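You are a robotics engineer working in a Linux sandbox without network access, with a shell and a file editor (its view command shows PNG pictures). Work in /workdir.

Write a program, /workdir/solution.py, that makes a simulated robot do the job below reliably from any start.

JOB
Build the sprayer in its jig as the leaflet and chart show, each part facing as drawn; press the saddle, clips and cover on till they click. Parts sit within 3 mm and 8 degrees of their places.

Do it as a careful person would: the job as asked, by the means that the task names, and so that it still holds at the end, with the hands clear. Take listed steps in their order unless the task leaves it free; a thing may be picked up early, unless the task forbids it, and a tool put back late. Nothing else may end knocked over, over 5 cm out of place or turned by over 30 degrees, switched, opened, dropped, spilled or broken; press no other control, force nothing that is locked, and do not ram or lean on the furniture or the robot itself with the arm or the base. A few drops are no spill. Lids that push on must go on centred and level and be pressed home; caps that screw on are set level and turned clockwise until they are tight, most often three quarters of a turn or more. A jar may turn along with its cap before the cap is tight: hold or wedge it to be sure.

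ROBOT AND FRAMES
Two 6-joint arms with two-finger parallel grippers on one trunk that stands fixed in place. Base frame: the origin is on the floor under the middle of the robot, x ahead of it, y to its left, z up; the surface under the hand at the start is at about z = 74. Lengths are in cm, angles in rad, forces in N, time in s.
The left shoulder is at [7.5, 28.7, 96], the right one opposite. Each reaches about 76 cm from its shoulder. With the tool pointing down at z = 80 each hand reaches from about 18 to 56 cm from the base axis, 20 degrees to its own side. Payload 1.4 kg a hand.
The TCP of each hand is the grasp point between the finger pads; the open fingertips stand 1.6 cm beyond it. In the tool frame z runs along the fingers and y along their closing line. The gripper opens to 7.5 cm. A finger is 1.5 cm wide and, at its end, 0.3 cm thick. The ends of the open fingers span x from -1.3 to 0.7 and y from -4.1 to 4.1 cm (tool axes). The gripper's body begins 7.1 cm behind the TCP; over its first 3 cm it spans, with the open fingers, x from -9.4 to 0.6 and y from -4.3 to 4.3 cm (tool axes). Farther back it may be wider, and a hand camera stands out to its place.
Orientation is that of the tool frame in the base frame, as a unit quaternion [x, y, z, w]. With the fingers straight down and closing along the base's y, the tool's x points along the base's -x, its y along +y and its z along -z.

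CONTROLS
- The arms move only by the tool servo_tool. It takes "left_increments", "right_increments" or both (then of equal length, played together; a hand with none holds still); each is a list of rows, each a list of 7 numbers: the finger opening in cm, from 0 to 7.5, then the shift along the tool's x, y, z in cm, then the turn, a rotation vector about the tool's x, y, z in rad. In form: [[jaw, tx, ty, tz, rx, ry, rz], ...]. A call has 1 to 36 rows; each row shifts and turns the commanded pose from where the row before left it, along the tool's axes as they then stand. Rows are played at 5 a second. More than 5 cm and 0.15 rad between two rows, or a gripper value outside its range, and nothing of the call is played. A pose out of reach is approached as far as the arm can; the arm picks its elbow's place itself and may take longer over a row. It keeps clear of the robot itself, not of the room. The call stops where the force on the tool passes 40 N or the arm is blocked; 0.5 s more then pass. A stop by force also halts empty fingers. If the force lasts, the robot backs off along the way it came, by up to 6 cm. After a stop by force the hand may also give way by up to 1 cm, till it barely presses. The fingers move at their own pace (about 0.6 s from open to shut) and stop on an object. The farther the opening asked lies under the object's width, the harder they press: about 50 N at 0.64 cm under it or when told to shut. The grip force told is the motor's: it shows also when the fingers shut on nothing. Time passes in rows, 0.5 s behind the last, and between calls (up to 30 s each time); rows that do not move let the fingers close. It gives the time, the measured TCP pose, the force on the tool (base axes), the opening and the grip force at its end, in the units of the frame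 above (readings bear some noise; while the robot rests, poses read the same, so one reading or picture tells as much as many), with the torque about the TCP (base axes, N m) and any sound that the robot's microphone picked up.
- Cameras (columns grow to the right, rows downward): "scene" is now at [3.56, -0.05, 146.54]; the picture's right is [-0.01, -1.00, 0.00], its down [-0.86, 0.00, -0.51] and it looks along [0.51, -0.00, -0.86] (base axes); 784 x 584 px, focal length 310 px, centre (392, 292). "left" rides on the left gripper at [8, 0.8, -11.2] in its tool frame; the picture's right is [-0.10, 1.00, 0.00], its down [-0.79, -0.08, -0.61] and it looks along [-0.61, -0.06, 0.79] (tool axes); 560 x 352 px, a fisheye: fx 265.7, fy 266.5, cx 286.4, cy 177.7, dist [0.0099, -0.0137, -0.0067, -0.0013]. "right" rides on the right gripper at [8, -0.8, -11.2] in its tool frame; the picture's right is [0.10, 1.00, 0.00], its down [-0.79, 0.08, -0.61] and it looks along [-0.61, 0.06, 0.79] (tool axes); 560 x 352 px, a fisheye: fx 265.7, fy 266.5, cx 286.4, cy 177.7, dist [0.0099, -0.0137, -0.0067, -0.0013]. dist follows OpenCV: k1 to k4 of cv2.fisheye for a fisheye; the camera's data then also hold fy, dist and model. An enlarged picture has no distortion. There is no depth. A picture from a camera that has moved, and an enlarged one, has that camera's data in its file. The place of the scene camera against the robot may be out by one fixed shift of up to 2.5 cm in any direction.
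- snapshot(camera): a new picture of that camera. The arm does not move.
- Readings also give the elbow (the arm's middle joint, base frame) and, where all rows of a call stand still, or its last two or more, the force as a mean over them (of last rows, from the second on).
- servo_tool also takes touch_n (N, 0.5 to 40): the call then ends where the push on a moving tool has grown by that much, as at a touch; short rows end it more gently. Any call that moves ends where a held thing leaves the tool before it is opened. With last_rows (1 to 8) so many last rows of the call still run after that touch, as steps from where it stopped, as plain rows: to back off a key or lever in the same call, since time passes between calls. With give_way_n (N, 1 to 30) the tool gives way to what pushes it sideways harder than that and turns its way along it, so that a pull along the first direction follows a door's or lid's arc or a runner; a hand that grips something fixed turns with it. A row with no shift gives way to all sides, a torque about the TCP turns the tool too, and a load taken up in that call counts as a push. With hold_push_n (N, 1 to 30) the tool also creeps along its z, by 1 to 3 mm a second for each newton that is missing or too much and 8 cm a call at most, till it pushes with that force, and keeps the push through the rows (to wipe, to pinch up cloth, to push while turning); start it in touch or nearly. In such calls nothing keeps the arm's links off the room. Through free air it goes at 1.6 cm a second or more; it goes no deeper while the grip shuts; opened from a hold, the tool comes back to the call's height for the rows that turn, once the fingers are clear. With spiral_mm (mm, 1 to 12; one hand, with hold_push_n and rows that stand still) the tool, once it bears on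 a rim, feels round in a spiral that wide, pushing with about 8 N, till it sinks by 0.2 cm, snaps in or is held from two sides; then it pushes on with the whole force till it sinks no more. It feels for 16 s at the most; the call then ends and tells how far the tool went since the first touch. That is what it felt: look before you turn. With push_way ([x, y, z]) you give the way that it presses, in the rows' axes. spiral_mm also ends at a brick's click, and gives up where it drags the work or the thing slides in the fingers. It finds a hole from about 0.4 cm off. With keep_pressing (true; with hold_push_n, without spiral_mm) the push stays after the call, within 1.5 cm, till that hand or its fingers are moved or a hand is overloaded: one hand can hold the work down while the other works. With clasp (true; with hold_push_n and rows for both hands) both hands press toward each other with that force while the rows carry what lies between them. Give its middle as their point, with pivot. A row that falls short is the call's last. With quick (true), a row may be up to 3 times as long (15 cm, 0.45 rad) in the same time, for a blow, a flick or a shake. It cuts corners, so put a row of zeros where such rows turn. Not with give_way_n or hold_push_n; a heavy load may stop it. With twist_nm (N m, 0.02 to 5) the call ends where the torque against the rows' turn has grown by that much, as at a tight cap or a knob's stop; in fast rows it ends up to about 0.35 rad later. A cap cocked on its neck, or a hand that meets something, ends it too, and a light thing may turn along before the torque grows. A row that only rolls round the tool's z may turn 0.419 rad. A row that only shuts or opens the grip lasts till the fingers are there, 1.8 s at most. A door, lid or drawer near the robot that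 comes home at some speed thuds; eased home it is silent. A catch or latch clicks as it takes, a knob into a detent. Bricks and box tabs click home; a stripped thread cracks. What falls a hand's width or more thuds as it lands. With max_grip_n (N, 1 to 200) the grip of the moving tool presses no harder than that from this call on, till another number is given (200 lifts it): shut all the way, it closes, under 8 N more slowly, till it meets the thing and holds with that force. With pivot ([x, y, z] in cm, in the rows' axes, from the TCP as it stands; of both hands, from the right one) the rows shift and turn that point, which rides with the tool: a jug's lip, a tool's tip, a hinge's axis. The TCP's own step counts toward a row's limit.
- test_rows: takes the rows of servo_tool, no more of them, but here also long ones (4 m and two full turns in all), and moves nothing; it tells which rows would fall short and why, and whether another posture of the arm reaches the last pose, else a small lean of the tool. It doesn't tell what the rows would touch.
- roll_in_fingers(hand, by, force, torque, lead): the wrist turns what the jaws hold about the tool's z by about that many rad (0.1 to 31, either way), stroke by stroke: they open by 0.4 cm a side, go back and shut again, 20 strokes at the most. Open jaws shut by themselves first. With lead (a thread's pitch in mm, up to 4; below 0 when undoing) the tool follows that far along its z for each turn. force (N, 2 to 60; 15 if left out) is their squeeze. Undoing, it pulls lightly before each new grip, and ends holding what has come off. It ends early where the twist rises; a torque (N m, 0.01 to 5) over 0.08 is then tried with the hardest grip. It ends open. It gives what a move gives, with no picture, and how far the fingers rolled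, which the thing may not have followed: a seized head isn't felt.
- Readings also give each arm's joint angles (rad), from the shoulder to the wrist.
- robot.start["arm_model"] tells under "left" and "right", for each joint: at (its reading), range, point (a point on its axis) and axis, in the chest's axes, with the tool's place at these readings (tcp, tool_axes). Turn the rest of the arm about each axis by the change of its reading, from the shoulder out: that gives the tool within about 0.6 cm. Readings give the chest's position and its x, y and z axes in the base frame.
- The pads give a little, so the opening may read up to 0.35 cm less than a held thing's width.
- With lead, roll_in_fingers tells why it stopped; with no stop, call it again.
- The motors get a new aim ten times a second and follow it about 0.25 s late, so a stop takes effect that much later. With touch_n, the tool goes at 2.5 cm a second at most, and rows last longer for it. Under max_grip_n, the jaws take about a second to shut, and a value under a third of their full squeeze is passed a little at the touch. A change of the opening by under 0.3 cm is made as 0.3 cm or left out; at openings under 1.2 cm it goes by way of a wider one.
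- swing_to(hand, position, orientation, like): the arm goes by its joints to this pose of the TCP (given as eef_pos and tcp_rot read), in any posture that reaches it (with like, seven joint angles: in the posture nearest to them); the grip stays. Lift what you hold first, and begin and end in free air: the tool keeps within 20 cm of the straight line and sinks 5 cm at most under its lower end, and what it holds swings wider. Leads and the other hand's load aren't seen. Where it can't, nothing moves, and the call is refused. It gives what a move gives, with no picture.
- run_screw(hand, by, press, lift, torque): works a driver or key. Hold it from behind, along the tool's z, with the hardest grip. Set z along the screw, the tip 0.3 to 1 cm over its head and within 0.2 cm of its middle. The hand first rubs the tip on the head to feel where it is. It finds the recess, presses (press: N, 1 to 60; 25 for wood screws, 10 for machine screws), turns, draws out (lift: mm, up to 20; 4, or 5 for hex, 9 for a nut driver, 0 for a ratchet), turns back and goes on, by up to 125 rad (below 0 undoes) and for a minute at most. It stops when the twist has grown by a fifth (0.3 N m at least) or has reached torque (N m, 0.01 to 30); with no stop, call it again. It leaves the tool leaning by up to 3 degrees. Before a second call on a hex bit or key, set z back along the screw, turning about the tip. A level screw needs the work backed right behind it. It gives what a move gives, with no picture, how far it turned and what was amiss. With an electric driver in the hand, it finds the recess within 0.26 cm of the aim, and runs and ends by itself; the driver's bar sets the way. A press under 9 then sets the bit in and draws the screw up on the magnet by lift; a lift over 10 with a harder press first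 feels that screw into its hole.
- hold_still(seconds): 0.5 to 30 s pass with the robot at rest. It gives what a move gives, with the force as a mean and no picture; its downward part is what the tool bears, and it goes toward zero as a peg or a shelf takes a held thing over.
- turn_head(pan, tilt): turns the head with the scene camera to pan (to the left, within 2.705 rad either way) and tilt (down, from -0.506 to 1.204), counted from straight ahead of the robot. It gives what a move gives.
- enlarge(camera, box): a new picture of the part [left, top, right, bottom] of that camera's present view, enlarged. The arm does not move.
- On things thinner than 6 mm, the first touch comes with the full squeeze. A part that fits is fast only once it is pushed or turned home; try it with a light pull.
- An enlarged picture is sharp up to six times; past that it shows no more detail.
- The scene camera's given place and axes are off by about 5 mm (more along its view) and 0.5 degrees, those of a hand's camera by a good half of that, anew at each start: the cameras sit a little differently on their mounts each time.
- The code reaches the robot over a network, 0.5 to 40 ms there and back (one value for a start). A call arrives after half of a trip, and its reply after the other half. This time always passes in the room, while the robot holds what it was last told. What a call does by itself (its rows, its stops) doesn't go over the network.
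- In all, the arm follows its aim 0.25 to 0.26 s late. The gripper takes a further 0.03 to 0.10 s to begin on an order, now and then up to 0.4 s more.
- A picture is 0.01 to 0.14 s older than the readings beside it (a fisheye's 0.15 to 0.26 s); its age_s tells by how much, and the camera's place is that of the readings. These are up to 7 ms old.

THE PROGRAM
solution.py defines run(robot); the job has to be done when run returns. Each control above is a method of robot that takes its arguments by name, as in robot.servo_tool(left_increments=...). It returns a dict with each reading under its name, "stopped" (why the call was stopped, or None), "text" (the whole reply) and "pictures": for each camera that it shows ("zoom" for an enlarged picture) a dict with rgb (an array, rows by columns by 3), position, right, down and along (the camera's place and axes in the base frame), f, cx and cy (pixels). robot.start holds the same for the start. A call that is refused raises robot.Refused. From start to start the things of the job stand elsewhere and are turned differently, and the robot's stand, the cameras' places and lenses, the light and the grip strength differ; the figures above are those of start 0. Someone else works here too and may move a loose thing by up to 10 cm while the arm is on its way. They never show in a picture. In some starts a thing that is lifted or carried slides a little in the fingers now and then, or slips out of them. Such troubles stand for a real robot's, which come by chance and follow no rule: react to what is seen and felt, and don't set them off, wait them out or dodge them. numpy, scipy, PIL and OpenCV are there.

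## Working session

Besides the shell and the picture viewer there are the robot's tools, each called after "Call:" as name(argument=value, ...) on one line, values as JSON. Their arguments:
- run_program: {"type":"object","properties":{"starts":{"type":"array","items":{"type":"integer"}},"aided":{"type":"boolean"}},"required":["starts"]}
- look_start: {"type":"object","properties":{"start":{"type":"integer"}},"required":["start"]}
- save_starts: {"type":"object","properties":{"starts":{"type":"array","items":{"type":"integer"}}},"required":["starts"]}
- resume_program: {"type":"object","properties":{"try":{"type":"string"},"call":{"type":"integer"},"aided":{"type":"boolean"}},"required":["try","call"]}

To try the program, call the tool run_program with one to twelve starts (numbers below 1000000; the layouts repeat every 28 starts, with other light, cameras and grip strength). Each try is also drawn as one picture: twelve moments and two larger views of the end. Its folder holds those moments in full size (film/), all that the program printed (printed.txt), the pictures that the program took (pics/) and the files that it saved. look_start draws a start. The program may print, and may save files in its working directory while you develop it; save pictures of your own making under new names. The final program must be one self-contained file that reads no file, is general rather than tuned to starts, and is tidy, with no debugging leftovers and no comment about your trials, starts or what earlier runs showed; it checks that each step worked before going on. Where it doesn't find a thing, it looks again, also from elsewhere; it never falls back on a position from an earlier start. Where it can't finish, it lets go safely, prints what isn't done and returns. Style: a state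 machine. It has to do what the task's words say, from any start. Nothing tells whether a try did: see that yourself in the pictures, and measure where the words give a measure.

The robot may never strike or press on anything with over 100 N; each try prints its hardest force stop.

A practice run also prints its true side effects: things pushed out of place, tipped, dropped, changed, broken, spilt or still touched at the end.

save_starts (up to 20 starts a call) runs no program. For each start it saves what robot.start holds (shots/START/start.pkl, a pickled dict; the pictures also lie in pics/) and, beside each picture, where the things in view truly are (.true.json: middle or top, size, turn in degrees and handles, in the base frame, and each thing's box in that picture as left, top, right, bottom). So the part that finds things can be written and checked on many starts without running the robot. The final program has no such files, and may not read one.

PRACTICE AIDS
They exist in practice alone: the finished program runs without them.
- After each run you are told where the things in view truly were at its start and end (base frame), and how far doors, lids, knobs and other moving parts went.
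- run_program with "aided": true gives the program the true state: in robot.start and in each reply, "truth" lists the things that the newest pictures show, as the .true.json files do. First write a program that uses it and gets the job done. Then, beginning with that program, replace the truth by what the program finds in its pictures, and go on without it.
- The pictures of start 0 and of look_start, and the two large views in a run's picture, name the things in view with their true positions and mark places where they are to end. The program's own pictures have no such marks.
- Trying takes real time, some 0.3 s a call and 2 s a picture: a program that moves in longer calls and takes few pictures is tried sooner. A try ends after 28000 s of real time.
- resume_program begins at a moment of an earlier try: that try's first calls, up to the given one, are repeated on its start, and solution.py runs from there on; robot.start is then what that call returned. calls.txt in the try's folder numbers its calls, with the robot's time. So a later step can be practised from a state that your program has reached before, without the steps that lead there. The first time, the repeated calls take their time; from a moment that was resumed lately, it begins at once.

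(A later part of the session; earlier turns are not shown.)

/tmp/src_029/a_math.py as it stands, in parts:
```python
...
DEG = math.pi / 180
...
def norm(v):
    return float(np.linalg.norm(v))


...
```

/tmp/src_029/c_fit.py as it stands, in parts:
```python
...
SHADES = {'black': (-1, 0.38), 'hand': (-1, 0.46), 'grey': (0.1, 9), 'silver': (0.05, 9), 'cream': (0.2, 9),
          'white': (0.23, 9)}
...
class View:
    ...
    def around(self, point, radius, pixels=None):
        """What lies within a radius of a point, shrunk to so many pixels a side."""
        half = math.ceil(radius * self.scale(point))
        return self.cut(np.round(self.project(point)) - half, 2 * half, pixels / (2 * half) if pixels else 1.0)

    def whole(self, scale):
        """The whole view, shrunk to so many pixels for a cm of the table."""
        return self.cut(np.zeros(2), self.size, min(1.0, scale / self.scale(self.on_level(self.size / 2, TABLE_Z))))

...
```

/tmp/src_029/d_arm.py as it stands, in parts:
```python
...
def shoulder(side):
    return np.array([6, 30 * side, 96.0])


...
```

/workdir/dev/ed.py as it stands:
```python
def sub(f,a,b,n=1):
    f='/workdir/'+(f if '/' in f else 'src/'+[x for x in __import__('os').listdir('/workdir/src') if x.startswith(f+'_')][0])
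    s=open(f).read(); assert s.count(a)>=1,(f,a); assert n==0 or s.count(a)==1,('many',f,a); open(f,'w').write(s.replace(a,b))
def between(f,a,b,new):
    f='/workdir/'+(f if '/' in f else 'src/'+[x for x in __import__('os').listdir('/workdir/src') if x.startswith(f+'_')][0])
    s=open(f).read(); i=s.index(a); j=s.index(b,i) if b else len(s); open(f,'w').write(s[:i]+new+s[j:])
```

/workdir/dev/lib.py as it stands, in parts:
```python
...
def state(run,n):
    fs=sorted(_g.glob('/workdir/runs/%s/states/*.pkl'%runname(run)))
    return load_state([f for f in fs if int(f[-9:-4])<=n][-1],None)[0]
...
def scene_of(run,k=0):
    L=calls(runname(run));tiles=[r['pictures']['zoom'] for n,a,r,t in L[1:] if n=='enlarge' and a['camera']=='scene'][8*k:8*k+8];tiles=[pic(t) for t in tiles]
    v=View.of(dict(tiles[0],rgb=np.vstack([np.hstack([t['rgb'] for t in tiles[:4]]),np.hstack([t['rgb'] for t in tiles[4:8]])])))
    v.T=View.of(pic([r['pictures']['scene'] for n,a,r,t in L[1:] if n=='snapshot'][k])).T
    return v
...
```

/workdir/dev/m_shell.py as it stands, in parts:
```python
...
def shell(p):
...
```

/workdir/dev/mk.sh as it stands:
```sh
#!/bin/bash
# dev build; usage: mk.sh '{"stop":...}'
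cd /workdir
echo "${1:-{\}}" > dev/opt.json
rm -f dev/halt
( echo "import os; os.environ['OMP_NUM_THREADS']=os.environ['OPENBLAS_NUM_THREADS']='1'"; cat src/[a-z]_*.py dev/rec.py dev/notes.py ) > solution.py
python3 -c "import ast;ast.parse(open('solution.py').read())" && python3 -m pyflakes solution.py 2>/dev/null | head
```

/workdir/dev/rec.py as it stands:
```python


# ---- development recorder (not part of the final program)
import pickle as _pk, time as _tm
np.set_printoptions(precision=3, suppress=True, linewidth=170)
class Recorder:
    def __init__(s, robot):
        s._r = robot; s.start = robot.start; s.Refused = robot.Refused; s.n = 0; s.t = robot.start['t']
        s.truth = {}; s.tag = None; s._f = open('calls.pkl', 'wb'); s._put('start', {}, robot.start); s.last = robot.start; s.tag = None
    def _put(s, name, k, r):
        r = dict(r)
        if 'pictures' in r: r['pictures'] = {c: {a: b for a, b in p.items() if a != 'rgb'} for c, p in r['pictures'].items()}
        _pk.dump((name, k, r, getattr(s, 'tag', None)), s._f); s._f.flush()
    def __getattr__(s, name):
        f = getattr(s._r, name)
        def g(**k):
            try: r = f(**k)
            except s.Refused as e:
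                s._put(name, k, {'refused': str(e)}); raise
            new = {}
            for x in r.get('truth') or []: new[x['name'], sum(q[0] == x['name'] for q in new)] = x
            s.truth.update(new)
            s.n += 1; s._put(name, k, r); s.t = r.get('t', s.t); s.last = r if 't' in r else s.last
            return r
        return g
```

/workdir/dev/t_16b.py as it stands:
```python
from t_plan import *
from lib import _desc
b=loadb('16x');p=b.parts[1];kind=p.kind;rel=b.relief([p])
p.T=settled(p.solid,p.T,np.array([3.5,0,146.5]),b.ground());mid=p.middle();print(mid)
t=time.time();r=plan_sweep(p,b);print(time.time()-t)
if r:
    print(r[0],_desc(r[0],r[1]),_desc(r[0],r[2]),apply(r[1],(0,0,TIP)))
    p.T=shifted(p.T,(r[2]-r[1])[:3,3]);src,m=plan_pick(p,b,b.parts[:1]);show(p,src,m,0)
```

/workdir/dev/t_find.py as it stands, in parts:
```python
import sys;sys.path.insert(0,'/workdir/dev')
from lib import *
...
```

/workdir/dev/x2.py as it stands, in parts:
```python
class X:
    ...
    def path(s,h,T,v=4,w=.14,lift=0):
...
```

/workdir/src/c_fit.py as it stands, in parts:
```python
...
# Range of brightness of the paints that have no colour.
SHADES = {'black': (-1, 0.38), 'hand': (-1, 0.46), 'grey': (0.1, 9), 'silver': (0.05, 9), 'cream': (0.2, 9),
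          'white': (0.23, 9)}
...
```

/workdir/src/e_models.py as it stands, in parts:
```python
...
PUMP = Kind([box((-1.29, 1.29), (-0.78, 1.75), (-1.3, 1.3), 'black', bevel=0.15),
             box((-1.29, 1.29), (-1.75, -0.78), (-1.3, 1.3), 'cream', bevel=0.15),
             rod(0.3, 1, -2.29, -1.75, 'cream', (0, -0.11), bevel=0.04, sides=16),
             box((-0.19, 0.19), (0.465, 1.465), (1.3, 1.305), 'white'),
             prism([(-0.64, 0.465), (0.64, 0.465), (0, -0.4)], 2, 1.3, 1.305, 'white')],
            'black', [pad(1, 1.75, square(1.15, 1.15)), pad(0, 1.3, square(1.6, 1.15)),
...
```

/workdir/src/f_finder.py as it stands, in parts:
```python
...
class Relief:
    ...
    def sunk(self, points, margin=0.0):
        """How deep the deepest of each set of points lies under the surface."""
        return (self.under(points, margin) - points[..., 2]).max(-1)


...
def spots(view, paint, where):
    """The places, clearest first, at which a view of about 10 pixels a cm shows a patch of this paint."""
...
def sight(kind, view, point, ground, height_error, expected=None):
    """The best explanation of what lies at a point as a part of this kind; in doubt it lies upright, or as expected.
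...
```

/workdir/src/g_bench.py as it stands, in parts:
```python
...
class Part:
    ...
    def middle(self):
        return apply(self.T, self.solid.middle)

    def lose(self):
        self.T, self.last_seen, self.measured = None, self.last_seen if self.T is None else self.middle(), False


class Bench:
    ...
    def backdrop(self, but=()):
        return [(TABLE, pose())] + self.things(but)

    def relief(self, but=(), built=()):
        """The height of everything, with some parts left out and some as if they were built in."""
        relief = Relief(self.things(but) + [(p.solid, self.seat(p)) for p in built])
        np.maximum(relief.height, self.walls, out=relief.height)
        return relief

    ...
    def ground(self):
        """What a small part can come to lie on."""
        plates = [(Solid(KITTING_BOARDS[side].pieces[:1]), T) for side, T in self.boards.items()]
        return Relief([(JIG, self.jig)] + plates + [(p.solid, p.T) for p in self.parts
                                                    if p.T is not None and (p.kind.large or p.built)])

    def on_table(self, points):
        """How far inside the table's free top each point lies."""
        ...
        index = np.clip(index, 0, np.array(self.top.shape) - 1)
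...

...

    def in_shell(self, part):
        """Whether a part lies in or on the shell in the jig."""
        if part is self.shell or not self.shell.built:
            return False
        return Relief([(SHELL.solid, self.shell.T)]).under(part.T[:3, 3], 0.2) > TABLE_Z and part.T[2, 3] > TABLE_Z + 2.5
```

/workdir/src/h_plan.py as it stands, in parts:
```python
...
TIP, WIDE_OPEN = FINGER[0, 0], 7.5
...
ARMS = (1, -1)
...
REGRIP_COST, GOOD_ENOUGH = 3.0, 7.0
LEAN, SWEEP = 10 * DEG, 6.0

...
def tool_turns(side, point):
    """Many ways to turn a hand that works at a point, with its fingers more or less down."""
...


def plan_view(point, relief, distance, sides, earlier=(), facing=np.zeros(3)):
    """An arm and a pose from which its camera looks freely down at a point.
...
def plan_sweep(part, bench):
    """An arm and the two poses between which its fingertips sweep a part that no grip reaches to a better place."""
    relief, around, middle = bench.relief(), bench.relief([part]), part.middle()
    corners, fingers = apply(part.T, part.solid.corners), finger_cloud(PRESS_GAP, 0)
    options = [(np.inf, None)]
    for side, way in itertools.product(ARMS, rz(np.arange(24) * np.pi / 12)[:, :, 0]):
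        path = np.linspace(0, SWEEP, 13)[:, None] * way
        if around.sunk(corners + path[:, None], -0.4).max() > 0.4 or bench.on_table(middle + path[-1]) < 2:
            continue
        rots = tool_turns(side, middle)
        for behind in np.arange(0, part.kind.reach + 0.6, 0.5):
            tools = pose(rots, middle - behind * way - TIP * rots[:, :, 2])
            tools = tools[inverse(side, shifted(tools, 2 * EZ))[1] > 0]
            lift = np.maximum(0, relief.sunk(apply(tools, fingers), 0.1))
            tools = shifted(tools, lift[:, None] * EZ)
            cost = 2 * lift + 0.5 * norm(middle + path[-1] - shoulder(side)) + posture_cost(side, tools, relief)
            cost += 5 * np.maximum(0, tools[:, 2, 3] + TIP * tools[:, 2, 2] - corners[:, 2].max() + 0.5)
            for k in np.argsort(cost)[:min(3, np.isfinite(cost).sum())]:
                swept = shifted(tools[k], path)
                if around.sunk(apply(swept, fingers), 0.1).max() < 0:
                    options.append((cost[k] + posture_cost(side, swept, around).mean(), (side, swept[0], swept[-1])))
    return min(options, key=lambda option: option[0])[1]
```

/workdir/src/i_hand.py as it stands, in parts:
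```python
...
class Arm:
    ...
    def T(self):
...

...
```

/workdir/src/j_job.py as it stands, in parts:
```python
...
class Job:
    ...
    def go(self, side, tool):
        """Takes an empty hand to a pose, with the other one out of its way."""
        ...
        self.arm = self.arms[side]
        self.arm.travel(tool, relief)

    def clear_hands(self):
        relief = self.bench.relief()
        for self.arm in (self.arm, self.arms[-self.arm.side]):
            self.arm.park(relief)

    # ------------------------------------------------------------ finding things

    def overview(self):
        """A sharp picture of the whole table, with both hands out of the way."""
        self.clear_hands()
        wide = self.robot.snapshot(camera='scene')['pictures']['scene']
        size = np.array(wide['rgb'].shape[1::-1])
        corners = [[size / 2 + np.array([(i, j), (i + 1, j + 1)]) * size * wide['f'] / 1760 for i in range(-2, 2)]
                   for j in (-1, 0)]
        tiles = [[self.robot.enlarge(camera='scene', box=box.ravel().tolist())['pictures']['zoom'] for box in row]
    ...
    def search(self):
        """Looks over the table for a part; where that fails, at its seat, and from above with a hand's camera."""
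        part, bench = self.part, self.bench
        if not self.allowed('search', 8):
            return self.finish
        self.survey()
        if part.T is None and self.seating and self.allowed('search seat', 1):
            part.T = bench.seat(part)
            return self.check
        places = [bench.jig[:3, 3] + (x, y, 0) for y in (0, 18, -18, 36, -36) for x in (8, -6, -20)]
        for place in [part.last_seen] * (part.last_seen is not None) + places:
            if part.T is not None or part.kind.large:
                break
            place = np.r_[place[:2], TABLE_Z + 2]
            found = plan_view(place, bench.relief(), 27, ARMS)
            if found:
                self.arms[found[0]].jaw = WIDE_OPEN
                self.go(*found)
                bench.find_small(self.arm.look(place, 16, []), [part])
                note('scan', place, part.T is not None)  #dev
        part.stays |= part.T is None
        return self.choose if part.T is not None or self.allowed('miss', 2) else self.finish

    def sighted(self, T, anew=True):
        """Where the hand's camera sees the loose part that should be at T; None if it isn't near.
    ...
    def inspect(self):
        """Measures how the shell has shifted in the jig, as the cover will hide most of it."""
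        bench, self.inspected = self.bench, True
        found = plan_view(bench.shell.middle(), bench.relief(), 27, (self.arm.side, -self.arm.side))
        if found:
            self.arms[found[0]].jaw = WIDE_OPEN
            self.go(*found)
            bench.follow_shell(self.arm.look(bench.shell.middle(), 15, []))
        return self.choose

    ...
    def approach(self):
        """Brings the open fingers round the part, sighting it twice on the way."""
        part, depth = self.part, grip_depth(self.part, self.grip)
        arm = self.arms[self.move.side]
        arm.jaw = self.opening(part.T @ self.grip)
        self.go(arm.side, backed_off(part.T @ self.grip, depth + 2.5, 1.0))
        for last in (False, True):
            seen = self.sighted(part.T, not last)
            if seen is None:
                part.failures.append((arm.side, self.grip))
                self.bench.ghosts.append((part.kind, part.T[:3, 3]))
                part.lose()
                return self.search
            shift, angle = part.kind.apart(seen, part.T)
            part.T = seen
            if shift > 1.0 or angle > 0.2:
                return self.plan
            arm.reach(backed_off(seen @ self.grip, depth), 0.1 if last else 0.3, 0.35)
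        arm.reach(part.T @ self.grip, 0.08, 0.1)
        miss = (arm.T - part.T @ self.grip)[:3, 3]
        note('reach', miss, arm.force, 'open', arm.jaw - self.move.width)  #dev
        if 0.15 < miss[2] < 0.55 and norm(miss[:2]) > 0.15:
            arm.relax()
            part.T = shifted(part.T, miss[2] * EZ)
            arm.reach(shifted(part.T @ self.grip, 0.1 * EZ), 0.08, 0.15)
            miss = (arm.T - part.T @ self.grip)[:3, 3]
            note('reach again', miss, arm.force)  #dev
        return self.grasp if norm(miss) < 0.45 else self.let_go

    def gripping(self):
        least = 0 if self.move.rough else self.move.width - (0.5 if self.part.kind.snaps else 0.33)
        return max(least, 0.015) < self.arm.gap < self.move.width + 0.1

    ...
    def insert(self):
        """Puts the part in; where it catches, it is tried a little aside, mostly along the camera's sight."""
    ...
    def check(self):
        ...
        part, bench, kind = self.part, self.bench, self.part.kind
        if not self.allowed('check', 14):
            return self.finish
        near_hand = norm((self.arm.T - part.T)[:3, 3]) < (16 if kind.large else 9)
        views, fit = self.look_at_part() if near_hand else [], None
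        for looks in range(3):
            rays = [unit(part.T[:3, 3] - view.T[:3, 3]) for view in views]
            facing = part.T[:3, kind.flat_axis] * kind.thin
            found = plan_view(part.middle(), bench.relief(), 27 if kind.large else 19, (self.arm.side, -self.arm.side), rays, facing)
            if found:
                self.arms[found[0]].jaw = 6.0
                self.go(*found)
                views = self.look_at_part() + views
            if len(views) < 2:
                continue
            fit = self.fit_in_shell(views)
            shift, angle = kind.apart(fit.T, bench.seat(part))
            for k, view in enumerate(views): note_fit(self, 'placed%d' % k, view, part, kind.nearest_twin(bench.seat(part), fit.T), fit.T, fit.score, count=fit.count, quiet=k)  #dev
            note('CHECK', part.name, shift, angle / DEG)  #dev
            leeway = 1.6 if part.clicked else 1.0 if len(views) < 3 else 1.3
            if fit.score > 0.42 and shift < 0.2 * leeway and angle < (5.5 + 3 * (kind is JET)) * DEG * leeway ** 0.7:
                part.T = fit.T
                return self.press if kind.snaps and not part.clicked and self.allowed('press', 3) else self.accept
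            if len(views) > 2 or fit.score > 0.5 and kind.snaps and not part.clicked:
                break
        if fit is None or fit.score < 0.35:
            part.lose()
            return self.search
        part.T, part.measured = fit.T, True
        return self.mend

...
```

```bash
cd /workdir/dev; cat > /tmp/e.py <<'E'
import sys;sys.path.insert(0,'/workdir/dev')
from ed import *
sub('c',"'cream': (0.2, 9)","'cream': (0.1, 9)")
sub('j','''                part.failures.append((arm.side, self.grip))
                self.bench.ghosts.append((part.kind, part.T[:3, 3]))
                part.lose()
                return self.search
            shift, angle''','''                part.failures.append((arm.side, self.grip))
                return self.look_again
            shift, angle''')
sub('j','''    def gripping(self):''','''    def look_again(self):
        """Looks down at a part that wasn't recognised; if it isn't there, it is searched for."""
        part = self.part
        seen = self.view_from_above(part.middle(), 27 if part.kind.large else 19) and self.sighted(part.T)
        if seen is None:
            self.bench.dismiss(part)
            return self.search
        part.T = seen
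        return self.plan

    def gripping(self):''')
sub('j','''        if fit is None or fit.score < 0.35:
            part.lose()
''','''        if fit is None or fit.score < 0.35:
            bench.dismiss(part)
''')
sub('j','''    # ------------------------------------------------------------ finding things
''','''    def view_from_above(self, point, distance, *wishes):
        """Takes a hand's camera to where it looks freely down at a point; None if there is no such place."""
        found = plan_view(point, self.bench.relief(), distance, (self.arm.side, -self.arm.side), *wishes)
        if found:
            self.arms[found[0]].jaw = 6.0 if distance < 20 else WIDE_OPEN
            self.go(*found)
        return found

    # ------------------------------------------------------------ finding things
''')
sub('j','''            found = plan_view(place, bench.relief(), 27, ARMS)
            if found:
                self.arms[found[0]].jaw = WIDE_OPEN
                self.go(*found)
''','''            if self.view_from_above(place, 27):
''')
sub('j','''        found = plan_view(bench.shell.middle(), bench.relief(), 27, (self.arm.side, -self.arm.side))
        if found:
            self.arms[found[0]].jaw = WIDE_OPEN
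            self.go(*found)
''','''        if self.view_from_above(bench.shell.middle(), 27):
''')
sub('j','''            found = plan_view(part.middle(), bench.relief(), 27 if kind.large else 19, (self.arm.side, -self.arm.side), rays, facing)
            if found:
                self.arms[found[0]].jaw = 6.0
                self.go(*found)
''','''            if self.view_from_above(part.middle(), 27 if kind.large else 19, rays, facing):
''')
sub('g','''    def in_shell(self, part):''','''    def dismiss(self, part):
        """Forgets where a part was believed to be, and trusts the like of that sighting less."""
        self.ghosts.append((part.kind, part.T[:3, 3]))
        part.lose()

    def in_shell(self, part):''')
sub('h','''        rots = tool_turns(side, middle)
        for behind''','''        rots = tool_turns(side, middle)
        afterwards = 0.5 * norm(middle + path[-1] - shoulder(side)) + 0.5 * around.sunk(corners + path[-1], 1.5)
        for behind''')
sub('h','''cost = 2 * lift + 0.5 * norm(middle + path[-1] - shoulder(side)) + posture_cost''','''cost = afterwards + 2 * lift + posture_cost''')
sub('h','''LEAN, SWEEP = 10 * DEG, 6.0''','''LEAN, SWEEP = 10 * DEG, 7.0''')
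E
python3 /tmp/e.py; python3 t_16b.py; (python3 t_find.py 032_start37 032_start38 032_start39 032_start41 033_start16 > /tmp/f1.txt &  python3 t_find.py 032_start45 032_start56 032_start58 032_start59 032_start60 032_start68 > /tmp/f2.txt; wait); cat /tmp/f1.txt /tmp/f2.txt | cut -c1-330
```

```text
[73.225  4.805 75.909]
0.27388715744018555
1 [73.46 3.60 78.13] t62 az-43 r60 sl2.1 [69.96 9.66 78.13] t62 az-43 r60 sl7.2 [74.475  2.64  77.386]
  water pump     [70. 11.] L w4.6 c 5.5 | t51 az -45 r 0 sl 2.6 | t51 az -45 r 0 sl22.1 | tableR[43. -2.] 0.0s
032_start37 40  offset [-0.509  1.425  0.009] | battery cell [ 0.5 -0.5 -0. ]  
032_start38 35  offset [-0.071 -1.072  0.002] 
032_start39 41  offset [-0.945  0.958  0.007] 
032_start41 33  offset [-0.433  0.16   0.003] | pump motor [0.3 0.6 0. ]  
033_start16 42  offset [1.019 0.257 0.002] | water pump None  | pump motor [ 0.4  0.6 -0.5]  
032_start45 37  offset [0.158 1.411 0.013] | brass jet [-0.3  0.3 -0. ] dyaw -178 tilt 4/0 | trigger switch [ 0.4 -0.4  0. ]  | far cell clip [ 0.5 -0.6 -0. ]  
032_start56 34  offset [ 1.222 -0.12   0.003] 
032_start58 37  offset [1.445 0.278 0.01 ] 
032_start59 36  offset [-0.224 -1.357  0.001] 
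032_start60 36  offset [0.405 0.717 0.007] 
032_start68 28  offset [0.161 0.209 0.006] 
```

```bash
cd /workdir/dev; cat > t_16c.py <<'E'
from lib import *
for run in ('033_start16','033_start44','025_start16'):
  b=state(run,45).bench
  for k in (0,1)[:2-(run[:3]=='025')]:
    v=scene_of(run,k);v.T=b.jig@b.scene_camera if b.scene_camera is not None else v.T
    b2=state(run,60).bench;v.others=[t for t in b2.backdrop([b2.parts[1]])]
    for low in (.2,.1):
        SHADES['cream']=(low,9)
        pts=spots(v.whole(10.5),PUMP.paint,lambda p:np.linalg.norm(p[:,:2]-(73.2,4.8),axis=1)<3)
        print(run,k,low,pts.round(1).tolist(),[round(sight(PUMP,v,p,b2.ground(),0.05).quality,2) for p in pts[:2]],b2.on_table(pts))
E
python3 t_16c.py
```

```text
033_start16 0 0.2 [[73.0, 4.7, 75.3]] [np.float64(0.68)] [4.202]
033_start16 0 0.1 [[73.0, 4.7, 75.3]] [np.float64(0.13)] [4.202]
033_start16 1 0.2 [[73.0, 4.7, 75.3]] [np.float64(0.69)] [4.202]
033_start16 1 0.1 [[73.0, 4.7, 75.3]] [np.float64(0.12)] [4.202]
033_start44 0 0.2 [[72.9, 4.8, 75.3]] [np.float64(0.66)] [4.202]
033_start44 0 0.1 [[72.9, 4.8, 75.3]] [np.float64(0.12)] [4.202]
033_start44 1 0.2 [[72.9, 4.8, 75.3]] [np.float64(0.66)] [4.202]
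033_start44 1 0.1 [[72.9, 4.8, 75.3]] [np.float64(0.13)] [4.202]
025_start16 0 0.2 [[73.0, 4.7, 75.3]] [np.float64(0.69)] [3.82]
025_start16 0 0.1 [[73.0, 4.7, 75.3]] [np.float64(0.12)] [3.82]
```

```bash
cd /workdir/dev; sed -i "s/'cream': (0.1, 9)/'cream': (0.2, 9)/" ../src/c_fit.py; ./mk.sh '{}'; df -h /workdir | tail -1; du -sh ../runs
```

```text
/dev/vda        252G   11G   71G  14% /
6.8G	../runs
```

Call:
run_program(starts=[57,61,62,35,36,70,43,72,46,47,45,58], aided=true)

```text
start 57: the program ran to its end; ended at 1784 s after 1193 calls; force stops 0; side effects: none; picture: runs/034_start57/film.png
truly, at the start (base frame, cm): lower shell middle [54.8, 32.3, 75.8], turned -89.0 degrees; pump motor middle [46.1, 49.1, 75.3], turned 149.0 degrees; water pump middle [56.4, 14.1, 76.3], turned -67.0 degrees; inline filter middle [48.6, -1.6, 75.9], turned 55.0 degrees; inlet valve middle [47.4, 17.9, 75.0], turned 177.0 degrees; lamp board middle [35.7, 35.0, 76.4], turned -90.0 degrees; brass jet middle [49.0, 7.3, 75.8], turned 59.0 degrees; battery cell middle [33.1, 3.2, 74.9], turned 6.0 degrees; control board middle [39.4, -25.8, 76.1], turned -88.0 degrees; charging board middle [42.2, -31.8, 76.1], turned -88.0 degrees; trigger switch middle [36.0, -41.4, 75.9], turned -151.0 degrees; motor saddle middle [32.6, 15.0, 74.6], turned 164.0 degrees; cell clip middle [31.8, -9.6, 74.6], turned -127.0 degrees; cell clip middle [30.0, -31.3, 74.6], turned -50.0 degrees; vented cover middle [60.3, -21.5, 75.3], turned 6.0 degrees; kitting board middle [38.3, 32.5, 75.0], turned -90.0 degrees
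truly, at the end (base frame, cm): lower shell middle [50.9, 2.0, 77.3], turned -90.0 degrees; pump motor middle [56.9, 8.4, 78.0], turned -89.0 degrees; water pump middle [56.9, 3.9, 78.1], turned -90.0 degrees; inlet valve middle [56.2, -3.9, 78.2], turned -90.0 degrees; lamp board middle [57.0, -5.9, 78.0], turned -90.0 degrees; brass jet middle [57.0, -7.7, 77.9], turned -89.0 degrees; battery cell middle [47.7, 9.5, 78.2], turned -89.0 degrees; control board middle [47.9, 2.9, 78.0], turned -90.0 degrees; charging board middle [42.7, 6.7, 78.0], turned -89.0 degrees; trigger switch middle [53.1, 6.0, 78.3], turned -89.0 degrees; motor saddle middle [56.9, 8.7, 78.6], turned 90.0 degrees; cell clip middle [46.2, 9.5, 78.5], turned 91.0 degrees; cell clip middle [49.2, 9.5, 78.5], turned 91.0 degrees; vented cover middle [50.9, 1.9, 79.4], turned -89.0 degrees; kitting board middle [38.3, 32.5, 75.0], turned -90.0 degrees; kitting board middle [39.6, -30.4, 75.0], turned -88.0 degrees
The sprayer is built.
calls 1193 sim 1783.8 real 2245

start 61: the program ran to its end; ended at 1248 s after 834 calls; force stops 0; side effects: none; picture: runs/034_start61/film.png
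truly, at the start (base frame, cm): lower shell middle [59.4, 24.3, 75.8], turned -90.0 degrees; pump motor middle [45.9, 20.1, 75.3], turned -156.0 degrees; water pump middle [40.9, 12.5, 76.3], turned -163.0 degrees; inline filter middle [36.5, -5.4, 74.9], turned 103.0 degrees; inlet valve middle [34.5, 49.4, 75.0], turned 77.0 degrees; lamp board middle [35.7, 35.0, 76.4], turned -90.0 degrees; brass jet middle [33.7, -11.3, 74.8], turned -50.0 degrees; battery cell middle [60.6, -1.2, 75.9], turned 107.0 degrees; control board middle [38.3, -23.8, 76.1], turned -90.0 degrees; charging board middle [40.9, -30.0, 76.1], turned -90.0 degrees; trigger switch middle [30.5, -19.6, 75.1], turned -92.0 degrees; motor saddle middle [29.8, 29.4, 74.6], turned 137.0 degrees; cell clip middle [40.3, -51.4, 74.6], turned -135.0 degrees; cell clip middle [38.2, -13.6, 74.6], turned -180.0 degrees; vented cover middle [59.8, -23.8, 75.3], turned -87.0 degrees; kitting board middle [38.3, -28.5, 75.0], turned -90.0 degrees
truly, at the end (base frame, cm): lower shell middle [50.7, 2.0, 77.3], turned -91.0 degrees; pump motor middle [56.7, 8.3, 78.0], turned -91.0 degrees; water pump middle [56.7, 3.7, 78.1], turned -91.0 degrees; inline filter middle [56.6, -0.4, 78.0], turned 89.0 degrees; inlet valve middle [55.9, -4.1, 78.2], turned -90.0 degrees; lamp board middle [56.6, -6.1, 78.0], turned -91.0 degrees; brass jet middle [56.5, -7.8, 77.9], turned -93.0 degrees; battery cell middle [47.6, 9.4, 78.2], turned -91.0 degrees; control board middle [47.7, 2.9, 78.0], turned -91.0 degrees; charging board middle [42.5, 6.8, 78.0], turned -91.0 degrees; trigger switch middle [52.9, 5.9, 78.3], turned -90.0 degrees; motor saddle middle [56.8, 8.6, 78.6], turned 88.0 degrees; cell clip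 middle [46.0, 9.5, 78.5], turned 88.0 degrees; cell clip middle [49.0, 9.5, 78.5], turned -91.0 degrees; vented cover middle [50.7, 2.0, 79.3], turned -91.0 degrees; kitting board middle [38.3, 32.5, 75.0], turned -90.0 degrees
The sprayer is built.
calls 834 sim 1248.2 real 1735

start 62: the program ran to its end; ended at 1400 s after 946 calls; force stops 0; side effects: none; picture: runs/034_start62/film.png
truly, at the start (base frame, cm): lower shell middle [53.2, 29.9, 75.8], turned -90.0 degrees; pump motor middle [31.7, 17.8, 76.1], turned 140.0 degrees; water pump middle [32.6, 7.9, 75.8], turned 124.0 degrees; inline filter middle [46.7, -2.4, 75.9], turned 52.0 degrees; inlet valve middle [39.8, 47.6, 75.0], turned 0.0 degrees; lamp board middle [31.8, 30.9, 76.4], turned -91.0 degrees; brass jet middle [62.3, 10.7, 74.8], turned -2.0 degrees; battery cell middle [30.9, -10.3, 74.9], turned -68.0 degrees; control board middle [33.3, -28.8, 76.1], turned -90.0 degrees; charging board middle [35.9, -35.0, 76.1], turned -90.0 degrees; trigger switch middle [54.6, -49.8, 75.1], turned 50.0 degrees; motor saddle middle [25.4, 4.9, 74.6], turned -172.0 degrees; cell clip middle [26.5, -34.4, 75.1], turned 30.0 degrees; cell clip middle [29.7, -16.3, 74.6], turned 7.0 degrees; vented cover middle [50.0, -33.7, 75.3], turned -88.0 degrees; kitting board middle [33.3, -33.5, 75.0], turned -90.0 degrees
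truly, at the end (base frame, cm): lower shell middle [45.8, -3.1, 77.3], turned -91.0 degrees; pump motor middle [51.9, 3.2, 78.0], turned -91.0 degrees; water pump middle [51.9, -1.4, 78.1], turned -90.0 degrees; inline filter middle [51.7, -5.5, 78.0], turned 89.0 degrees; inlet valve middle [51.0, -9.2, 78.2], turned -91.0 degrees; lamp board middle [51.6, -11.1, 78.0], turned -91.0 degrees; brass jet middle [51.7, -12.9, 77.9], turned -92.0 degrees; battery cell middle [42.7, 4.4, 78.2], turned -91.0 degrees; control board middle [42.8, -2.1, 78.0], turned -91.0 degrees; charging board middle [37.7, 1.7, 78.0], turned -91.0 degrees; trigger switch middle [48.0, 0.9, 78.3], turned 89.0 degrees; motor saddle middle [51.9, 3.5, 78.6], turned 91.0 degrees; cell clip middle [41.2, 4.5, 78.5], turned 88.0 degrees; cell clip middle [44.2, 4.4, 78.5], turned 88.0 degrees; vented cover middle [45.8, -3.1, 79.3], turned -91.0 degrees; kitting board middle [33.3, -33.5, 75.0], turned -90.0 degrees
The sprayer is built.
calls 946 sim 1399.6 real 1855

start 35: the program ran to its end; ended at 1641 s after 1124 calls; force stops 0; side effects: none; picture: runs/034_start35/film.png
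truly, at the start (base frame, cm): lower shell middle [56.7, 40.7, 75.8], turned -92.0 degrees; pump motor middle [43.0, 24.5, 75.9], turned 90.0 degrees; water pump middle [33.4, 18.2, 75.3], turned -173.0 degrees; inline filter middle [33.6, 11.4, 74.9], turned -63.0 degrees; inlet valve middle [36.1, 55.4, 75.0], turned -9.0 degrees; lamp board middle [35.9, 40.2, 76.4], turned -89.0 degrees; brass jet middle [48.0, 12.7, 75.8], turned 15.0 degrees; battery cell middle [65.8, -7.2, 74.9], turned 38.0 degrees; control board middle [36.0, -16.2, 76.1], turned -86.0 degrees; charging board middle [39.1, -22.1, 76.1], turned -86.0 degrees; trigger switch middle [33.3, -2.4, 75.1], turned 100.0 degrees; motor saddle middle [40.9, -4.5, 75.6], turned -144.0 degrees; cell clip middle [51.0, -11.3, 74.6], turned -131.0 degrees; cell clip middle [36.1, -40.7, 74.6], turned -44.0 degrees; vented cover middle [55.0, -26.5, 75.3], turned -84.0 degrees; kitting board middle [36.3, -20.8, 75.0], turned -86.0 degrees
truly, at the end (base frame, cm): lower shell middle [51.0, 6.9, 77.3], turned -90.0 degrees; pump motor middle [57.0, 13.3, 78.0], turned -90.0 degrees; water pump middle [54.4, 10.2, 79.8], turned 179.0 degrees; inline filter middle [56.9, 4.6, 78.0], turned -90.0 degrees; inlet valve middle [56.2, 1.0, 78.2], turned -90.0 degrees; lamp board middle [59.3, 1.5, 77.7], turned 0.0 degrees; brass jet middle [57.1, -2.8, 77.9], turned -78.0 degrees; battery cell middle [47.7, 14.4, 78.2], turned -91.0 degrees; control board middle [48.0, 7.9, 78.0], turned -90.0 degrees; charging board middle [42.8, 11.7, 78.0], turned -90.0 degrees; trigger switch middle [53.0, 10.9, 78.3], turned -90.0 degrees; motor saddle middle [57.0, 13.6, 78.6], turned -90.0 degrees; cell clip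 middle [46.2, 14.5, 78.5], turned 90.0 degrees; cell clip middle [49.2, 14.4, 78.5], turned 90.0 degrees; vented cover middle [58.3, -4.8, 79.7], turned -15.0 degrees; kitting board middle [38.6, 37.8, 75.0], turned -89.0 degrees
Not done: vented cover
calls 1124 sim 1626.8 real 2204

start 36: the program ran to its end; ended at 1532 s after 1055 calls; force stops 0; side effects: none; picture: runs/034_start36/film.png
truly, at the start (base frame, cm): lower shell middle [55.7, 38.0, 75.8], turned -87.0 degrees; pump motor middle [33.4, 17.8, 75.3], turned -105.0 degrees; water pump middle [58.1, 21.6, 75.9], turned -109.0 degrees; inline filter middle [53.9, 12.9, 75.9], turned -108.0 degrees; inlet valve middle [36.4, 55.2, 75.0], turned -167.0 degrees; lamp board middle [36.1, 41.4, 76.4], turned -91.0 degrees; brass jet middle [29.6, 40.6, 74.8], turned -131.0 degrees; battery cell middle [33.4, -33.8, 75.7], turned 101.0 degrees; control board middle [37.7, -20.8, 76.1], turned -89.0 degrees; charging board middle [40.5, -26.9, 76.1], turned -89.0 degrees; trigger switch middle [53.3, -8.9, 75.1], turned -144.0 degrees; motor saddle middle [42.2, 2.1, 75.6], turned -178.0 degrees; cell clip middle [57.7, 0.7, 75.6], turned 175.0 degrees; cell clip middle [35.3, -38.5, 75.2], turned -141.0 degrees; vented cover middle [54.5, -28.3, 75.3], turned -89.0 degrees; kitting board middle [37.8, -25.4, 75.0], turned -89.0 degrees
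truly, at the end (base frame, cm): lower shell middle [50.8, 7.1, 77.3], turned -90.0 degrees; pump motor middle [56.7, 13.4, 78.0], turned -90.0 degrees; water pump middle [56.8, 8.9, 78.1], turned -90.0 degrees; inline filter middle [56.8, 4.8, 78.0], turned -90.0 degrees; inlet valve middle [56.0, 1.0, 78.2], turned -90.0 degrees; lamp board middle [56.8, -0.9, 78.0], turned -90.0 degrees; brass jet middle [56.7, -2.7, 77.9], turned -90.0 degrees; battery cell middle [47.5, 14.5, 78.2], turned -90.0 degrees; control board middle [47.8, 8.0, 78.0], turned -90.0 degrees; charging board middle [42.6, 11.7, 78.0], turned -90.0 degrees; trigger switch middle [52.9, 11.0, 78.3], turned -90.0 degrees; motor saddle middle [56.8, 13.8, 78.6], turned 90.0 degrees; cell clip middle [46.0, 14.6, 78.5], turned 90.0 degrees; vented cover middle [50.8, 7.0, 79.3], turned -89.0 degrees; kitting board middle [38.7, 38.8, 75.0], turned -91.0 degrees; kitting board middle [37.8, -25.4, 75.0], turned -89.0 degrees
The sprayer is built.
calls 1055 sim 1531.5 real 2090

start 70: the program ran to its end; ended at 2058 s after 1188 calls; force stops 0; side effects: none; picture: runs/034_start70/film.png
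truly, at the start (base frame, cm): lower shell middle [57.2, 40.9, 75.8], turned -89.0 degrees; pump motor middle [37.6, 26.0, 75.3], turned -165.0 degrees; water pump middle [49.9, 18.7, 76.3], turned 36.0 degrees; inline filter middle [35.0, 7.6, 74.9], turned 47.0 degrees; inlet valve middle [28.0, 39.9, 75.0], turned -32.0 degrees; lamp board middle [35.7, 45.0, 76.4], turned -90.0 degrees; brass jet middle [31.0, 34.3, 74.8], turned 140.0 degrees; battery cell middle [31.9, -33.7, 75.3], turned 151.0 degrees; control board middle [38.3, -13.8, 76.1], turned -90.0 degrees; charging board middle [40.9, -20.0, 76.1], turned -90.0 degrees; trigger switch middle [61.1, -5.0, 75.1], turned -160.0 degrees; motor saddle middle [31.5, 25.4, 74.6], turned 120.0 degrees; cell clip middle [34.9, 0.3, 74.6], turned -130.0 degrees; cell clip middle [34.5, -6.8, 75.4], turned 147.0 degrees; vented cover middle [59.0, -22.0, 75.3], turned -71.0 degrees; kitting board middle [38.3, -18.5, 75.0], turned -90.0 degrees
truly, at the end (base frame, cm): lower shell middle [50.8, 12.0, 77.3], turned -90.0 degrees; pump motor middle [56.8, 18.3, 78.0], turned -91.0 degrees; water pump middle [56.8, 13.7, 78.1], turned -90.0 degrees; inline filter middle [56.8, 9.6, 78.0], turned 90.0 degrees; inlet valve middle [55.9, 5.9, 78.2], turned -90.0 degrees; lamp board middle [56.7, 4.0, 78.0], turned -90.0 degrees; brass jet middle [56.7, 2.2, 77.9], turned -89.0 degrees; battery cell middle [47.6, 19.5, 78.2], turned -91.0 degrees; control board middle [47.8, 13.0, 78.0], turned -90.0 degrees; charging board middle [42.6, 16.8, 78.0], turned -90.0 degrees; motor saddle middle [56.8, 18.6, 78.6], turned -91.0 degrees; cell clip middle [49.1, 19.5, 78.5], turned 89.0 degrees; cell clip middle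 [46.1, 19.5, 78.5], turned 89.0 degrees; vented cover middle [50.8, 11.9, 79.3], turned -90.0 degrees; kitting board middle [38.3, 42.5, 75.0], turned -90.0 degrees
The sprayer is built.
calls 1188 sim 2057.9 real 2716

start 43: the program ran to its end; ended at 1003 s after 673 calls; force stops 0; side effects: none; picture: runs/034_start43/film.png
truly, at the start (base frame, cm): lower shell middle [69.7, 24.9, 75.8], turned -93.0 degrees; pump motor middle [41.0, 39.4, 75.3], turned -107.0 degrees; water pump middle [43.8, -3.4, 75.3], turned 163.0 degrees; inline filter middle [42.6, 25.4, 75.4], turned 166.0 degrees; inlet valve middle [65.3, 2.3, 76.0], turned -89.0 degrees; lamp board middle [46.3, 31.5, 76.4], turned -88.0 degrees; brass jet middle [42.7, 1.2, 74.8], turned 23.0 degrees; battery cell middle [49.0, -19.2, 74.9], turned 82.0 degrees; control board middle [48.3, -28.8, 76.1], turned -90.0 degrees; charging board middle [50.9, -35.0, 76.1], turned -90.0 degrees; trigger switch middle [42.3, -18.3, 75.1], turned -163.0 degrees; motor saddle middle [57.2, -8.5, 75.6], turned -13.0 degrees; cell clip middle [57.4, -55.4, 74.6], turned -147.0 degrees; cell clip middle [39.5, -39.7, 74.6], turned -81.0 degrees; vented cover middle [68.9, -31.5, 75.3], turned -173.0 degrees; kitting board middle [48.3, -33.5, 75.0], turned -90.0 degrees
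truly, at the end (base frame, cm): lower shell middle [60.8, -3.0, 77.3], turned -89.0 degrees; pump motor middle [66.7, 3.5, 78.0], turned -89.0 degrees; water pump middle [66.8, -1.1, 78.1], turned -89.0 degrees; inline filter middle [66.9, -5.2, 78.0], turned 91.0 degrees; inlet valve middle [66.2, -8.9, 78.2], turned -89.0 degrees; lamp board middle [67.0, -10.8, 78.0], turned -89.0 degrees; brass jet middle [67.0, -12.6, 77.9], turned -86.0 degrees; battery cell middle [57.4, 4.5, 78.2], turned -89.0 degrees; control board middle [58.3, 0.5, 75.2], turned -80.0 degrees; charging board middle [52.6, 1.6, 78.0], turned -89.0 degrees; trigger switch middle [62.9, 1.1, 78.3], turned -88.0 degrees; motor saddle middle [57.2, -8.5, 75.6], turned -13.0 degrees; cell clip middle [57.4, -55.4, 74.6], turned -147.0 degrees; cell clip middle [39.5, -39.7, 74.6], turned -81.0 degrees; vented cover middle [68.9, -31.5, 75.3], turned -173.0 degrees; kitting board middle [48.3, -33.5, 75.0], turned -90.0 degrees
Not done: control board, far cell clip, near cell clip, motor saddle, vented cover
calls 673 sim 993.9 real 1413

start 72: the program ran to its end; ended at 839 s after 324 calls; force stops 0; side effects: none; picture: runs/034_start72/film.png
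truly, at the start (base frame, cm): lower shell middle [66.3, 29.5, 75.8], turned -90.0 degrees; pump motor middle [50.4, 41.5, 75.8], turned -112.0 degrees; water pump middle [73.4, 6.8, 75.9], turned 41.0 degrees; inline filter middle [44.6, 47.7, 74.9], turned 67.0 degrees; inlet valve middle [52.6, 20.1, 75.8], turned -110.0 degrees; lamp board middle [45.7, 30.0, 76.4], turned -90.0 degrees; brass jet middle [69.1, 14.9, 74.8], turned 54.0 degrees; battery cell middle [43.9, -12.7, 74.9], turned -115.0 degrees; control board middle [48.3, -28.8, 76.1], turned -90.0 degrees; charging board middle [50.9, -35.0, 76.1], turned -90.0 degrees; trigger switch middle [54.8, -34.4, 75.1], turned 115.0 degrees; motor saddle middle [44.4, 7.8, 74.6], turned 128.0 degrees; cell clip middle [49.1, -54.1, 74.6], turned 102.0 degrees; cell clip middle [56.4, -6.3, 75.6], turned -88.0 degrees; vented cover middle [66.3, -34.0, 75.3], turned -90.0 degrees; kitting board middle [48.3, -33.5, 75.0], turned -90.0 degrees
truly, at the end (base frame, cm): lower shell middle [60.8, -3.0, 77.3], turned -90.0 degrees; pump motor middle [50.4, 41.5, 75.8], turned -112.0 degrees; water pump middle [73.4, 6.8, 75.9], turned 41.0 degrees; inline filter middle [44.6, 47.7, 74.9], turned 67.0 degrees; inlet valve middle [52.6, 20.1, 75.8], turned -110.0 degrees; lamp board middle [45.7, 30.0, 76.4], turned -90.0 degrees; brass jet middle [69.1, 14.9, 74.8], turned 54.0 degrees; battery cell middle [43.9, -12.7, 74.9], turned -115.0 degrees; control board middle [48.3, -28.8, 76.1], turned -90.0 degrees; charging board middle [50.9, -35.0, 76.1], turned -90.0 degrees; trigger switch middle [54.8, -34.4, 75.1], turned 115.0 degrees; motor saddle middle [44.4, 7.8, 74.6], turned 128.0 degrees;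 cell clip middle [49.1, -54.1, 74.6], turned 102.0 degrees; cell clip middle [42.6, 0.3, 74.6], turned -59.0 degrees; vented cover middle [66.3, -34.0, 75.3], turned -90.0 degrees; kitting board middle [48.3, -33.5, 75.0], turned -90.0 degrees
Not done: water pump, pump motor, inlet valve, inline filter, brass jet, lamp board, trigger switch, battery cell, charging board, control board, far cell clip, near cell clip, motor saddle, vented cover
calls 324 sim 839.4 real 1305

start 46: the program ran to its end; ended at 1464 s after 995 calls; force stops 0; side effects: none; picture: runs/034_start46/film.png
truly, at the start (base frame, cm): lower shell middle [67.1, 38.9, 75.8], turned -99.0 degrees; pump motor middle [48.2, 29.8, 76.1], turned -67.0 degrees; water pump middle [58.8, 10.4, 76.3], turned -56.0 degrees; inline filter middle [37.5, 2.5, 74.9], turned 63.0 degrees; inlet valve middle [46.2, 58.0, 75.0], turned -39.0 degrees; lamp board middle [40.7, 40.0, 76.4], turned -90.0 degrees; brass jet middle [35.6, 33.9, 74.8], turned 127.0 degrees; battery cell middle [59.1, 2.9, 75.9], turned -59.0 degrees; control board middle [43.3, -18.8, 76.1], turned -90.0 degrees; charging board middle [45.9, -25.0, 76.1], turned -90.0 degrees; trigger switch middle [50.5, -7.1, 75.7], turned -100.0 degrees; motor saddle middle [62.9, 16.8, 75.6], turned 40.0 degrees; cell clip middle [34.9, -27.3, 74.6], turned -157.0 degrees; cell clip middle [35.8, -3.0, 74.6], turned 114.0 degrees; vented cover middle [67.0, -20.6, 75.3], turned -88.0 degrees; kitting board middle [43.3, 37.5, 75.0], turned -90.0 degrees
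truly, at the end (base frame, cm): lower shell middle [55.8, 7.0, 77.3], turned -90.0 degrees; pump motor middle [61.8, 13.3, 78.0], turned -91.0 degrees; water pump middle [61.8, 8.8, 78.1], turned -91.0 degrees; inline filter middle [61.7, 4.7, 78.0], turned 90.0 degrees; inlet valve middle [61.0, 1.0, 78.2], turned -90.0 degrees; lamp board middle [61.7, -1.0, 78.0], turned -90.0 degrees; brass jet middle [61.6, -2.7, 77.9], turned -96.0 degrees; battery cell middle [52.6, 14.5, 78.2], turned -91.0 degrees; control board middle [52.8, 8.0, 78.0], turned -90.0 degrees; charging board middle [47.6, 11.8, 78.0], turned -90.0 degrees; motor saddle middle [61.8, 13.7, 78.6], turned -91.0 degrees; cell clip middle [54.1, 14.5, 78.5], turned 90.0 degrees; cell clip middle [51.1, 14.6, 78.5], turned 90.0 degrees; vented cover middle [55.8, 7.0, 79.3], turned -90.0 degrees; kitting board middle [43.3, 37.5, 75.0], turned -90.0 degrees
The sprayer is built.
calls 995 sim 1464.2 real 1980

start 47: the program ran to its end; ended at 1455 s after 972 calls; force stops 0; side effects: none; picture: runs/034_start47/film.png
truly, at the start (base frame, cm): lower shell middle [56.1, 41.7, 75.8], turned -105.0 degrees; pump motor middle [40.2, 49.8, 76.1], turned -94.0 degrees; water pump middle [45.6, 12.1, 76.3], turned 31.0 degrees; inline filter middle [67.2, 22.0, 74.9], turned 57.0 degrees; inlet valve middle [31.6, 21.0, 75.0], turned 18.0 degrees; lamp board middle [34.5, 40.3, 76.4], turned -91.0 degrees; brass jet middle [38.3, 36.4, 75.6], turned -90.0 degrees; battery cell middle [33.6, 12.7, 74.9], turned -115.0 degrees; control board middle [36.7, -21.3, 76.1], turned -82.0 degrees; charging board middle [40.2, -27.0, 76.1], turned -82.0 degrees; trigger switch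 middle [57.6, -3.7, 76.1], turned 173.0 degrees; motor saddle middle [40.7, 24.5, 75.2], turned -88.0 degrees; cell clip middle [51.2, 7.1, 75.6], turned -126.0 degrees; cell clip middle [34.1, -2.9, 74.6], turned 137.0 degrees; vented cover middle [59.0, -23.0, 75.3], turned -89.0 degrees; kitting board middle [37.1, 37.8, 75.0], turned -91.0 degrees
truly, at the end (base frame, cm): lower shell middle [50.9, 7.0, 77.3], turned -90.0 degrees; pump motor middle [56.9, 13.3, 78.0], turned -91.0 degrees; water pump middle [56.9, 8.8, 78.1], turned -91.0 degrees; inline filter middle [56.9, 4.7, 78.0], turned 90.0 degrees; inlet valve middle [56.0, 1.0, 78.2], turned -91.0 degrees; lamp board middle [56.8, -1.0, 78.0], turned -90.0 degrees; brass jet middle [56.8, -2.7, 77.9], turned -90.0 degrees; battery cell middle [47.6, 14.6, 78.2], turned -90.0 degrees; control board middle [47.9, 8.0, 78.0], turned -90.0 degrees; charging board middle [42.6, 11.8, 78.0], turned -90.0 degrees; trigger switch middle [53.0, 11.0, 78.3], turned 90.0 degrees; motor saddle middle [56.9, 13.7, 78.6], turned -91.0 degrees; cell clip middle [46.1, 14.6, 78.5], turned 90.0 degrees; cell clip middle [49.1, 14.6, 78.5], turned 90.0 degrees; vented cover middle [50.9, 7.1, 79.3], turned -91.0 degrees; kitting board middle [37.1, 37.8, 75.0], turned -91.0 degrees
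The sprayer is built.
calls 972 sim 1455.1 real 1943

start 45: the program ran to its end; ended at 1429 s after 956 calls; force stops 0; side effects: none; picture: runs/034_start45/film.png
truly, at the start (base frame, cm): lower shell middle [51.4, 27.0, 75.8], turned -90.0 degrees; pump motor middle [28.7, 40.5, 76.1], turned 115.0 degrees; water pump middle [43.0, 1.7, 76.3], turned 168.0 degrees; inline filter middle [37.0, 25.3, 75.7], turned -148.0 degrees; inlet valve middle [27.9, 9.3, 75.0], turned 140.0 degrees; lamp board middle [30.1, 33.6, 76.4], turned -99.0 degrees; brass jet middle [48.0, 11.3, 74.8], turned -57.0 degrees; battery cell middle [29.8, -8.3, 74.9], turned 175.0 degrees; control board middle [33.3, -28.8, 76.1], turned -90.0 degrees; charging board middle [35.9, -35.0, 76.1], turned -90.0 degrees; trigger switch middle [36.7, -45.6, 75.9], turned -102.0 degrees; motor saddle middle [47.7, -7.4, 75.6], turned 62.0 degrees; cell clip middle [31.9, -48.9, 74.6], turned 169.0 degrees; cell clip middle [27.5, -16.0, 74.6], turned 74.0 degrees; vented cover middle [52.4, -30.5, 75.3], turned -94.0 degrees; kitting board middle [32.3, 30.7, 75.0], turned -99.0 degrees
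truly, at the end (base frame, cm): lower shell middle [45.7, -3.0, 77.3], turned -90.0 degrees; pump motor middle [51.7, 3.2, 78.0], turned -91.0 degrees; water pump middle [51.7, -1.3, 78.1], turned -91.0 degrees; inline filter middle [51.6, -5.4, 78.0], turned -90.0 degrees; inlet valve middle [50.9, -9.1, 78.2], turned -90.0 degrees; lamp board middle [51.6, -11.0, 78.0], turned -90.0 degrees; brass jet middle [51.7, -12.8, 77.9], turned -88.0 degrees; battery cell middle [42.5, 4.5, 78.2], turned -91.0 degrees; control board middle [42.7, -2.1, 78.0], turned -91.0 degrees; charging board middle [37.5, 1.7, 78.0], turned -90.0 degrees; trigger switch middle [47.9, 0.9, 78.3], turned 89.0 degrees; motor saddle middle [51.8, 3.6, 78.6], turned 89.0 degrees; cell clip middle [44.0, 4.5, 78.5], turned 90.0 degrees; cell clip middle [41.0, 4.5, 78.5], turned -91.0 degrees; vented cover middle [45.7, -3.1, 79.3], turned -90.0 degrees; kitting board middle [33.3, -33.5, 75.0], turned -90.0 degrees
The sprayer is built.
calls 956 sim 1428.6 real 1898

start 58: the program ran to its end; ended at 1320 s after 906 calls; force stops 0; side effects: none; picture: runs/034_start58/film.png
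truly, at the start (base frame, cm): lower shell middle [61.5, 35.3, 75.8], turned -95.0 degrees; pump motor middle [45.7, 53.0, 75.3], turned -138.0 degrees; water pump middle [61.2, 13.8, 76.3], turned -102.0 degrees; inline filter middle [56.6, -3.3, 75.9], turned -108.0 degrees; inlet valve middle [45.7, 32.8, 75.8], turned 32.0 degrees; lamp board middle [40.1, 34.1, 76.4], turned -87.0 degrees; brass jet middle [40.2, 1.7, 74.8], turned -85.0 degrees; battery cell middle [46.2, -2.6, 75.9], turned -76.0 degrees; control board middle [43.3, -23.8, 76.1], turned -90.0 degrees; charging board middle [45.9, -30.0, 76.1], turned -90.0 degrees; trigger switch middle [46.5, -16.6, 75.9], turned 116.0 degrees; motor saddle middle [37.4, -7.8, 74.6], turned 38.0 degrees; cell clip middle [36.0, -35.3, 74.6], turned -5.0 degrees; cell clip middle [53.9, -15.3, 74.6], turned -41.0 degrees; vented cover middle [61.5, -33.5, 75.3], turned -82.0 degrees; kitting board middle [43.3, -28.5, 75.0], turned -90.0 degrees
truly, at the end (base frame, cm): lower shell middle [55.9, 1.9, 77.3], turned -91.0 degrees; pump motor middle [61.9, 8.2, 78.0], turned -91.0 degrees; inline filter middle [61.8, -0.5, 78.0], turned -90.0 degrees; brass jet middle [61.7, -7.9, 77.9], turned -88.0 degrees; battery cell middle [52.7, 9.5, 78.2], turned -91.0 degrees; control board middle [52.8, 2.9, 78.0], turned -91.0 degrees; charging board middle [47.7, 6.8, 78.0], turned -91.0 degrees; trigger switch middle [58.0, 5.9, 78.3], turned 89.0 degrees; motor saddle middle [61.9, 8.6, 78.6], turned -91.0 degrees; cell clip middle [51.2, 9.5, 78.5], turned 89.0 degrees; cell clip middle [54.2, 9.5, 78.5], turned 88.0 degrees; vented cover middle [55.9, 1.9, 79.3], turned -90.0 degrees; kitting board middle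 [42.9, 31.7, 75.0], turned -87.0 degrees; kitting board middle [43.3, -28.5, 75.0], turned -90.0 degrees
The sprayer is built.
calls 906 sim 1319.6 real 1768
```

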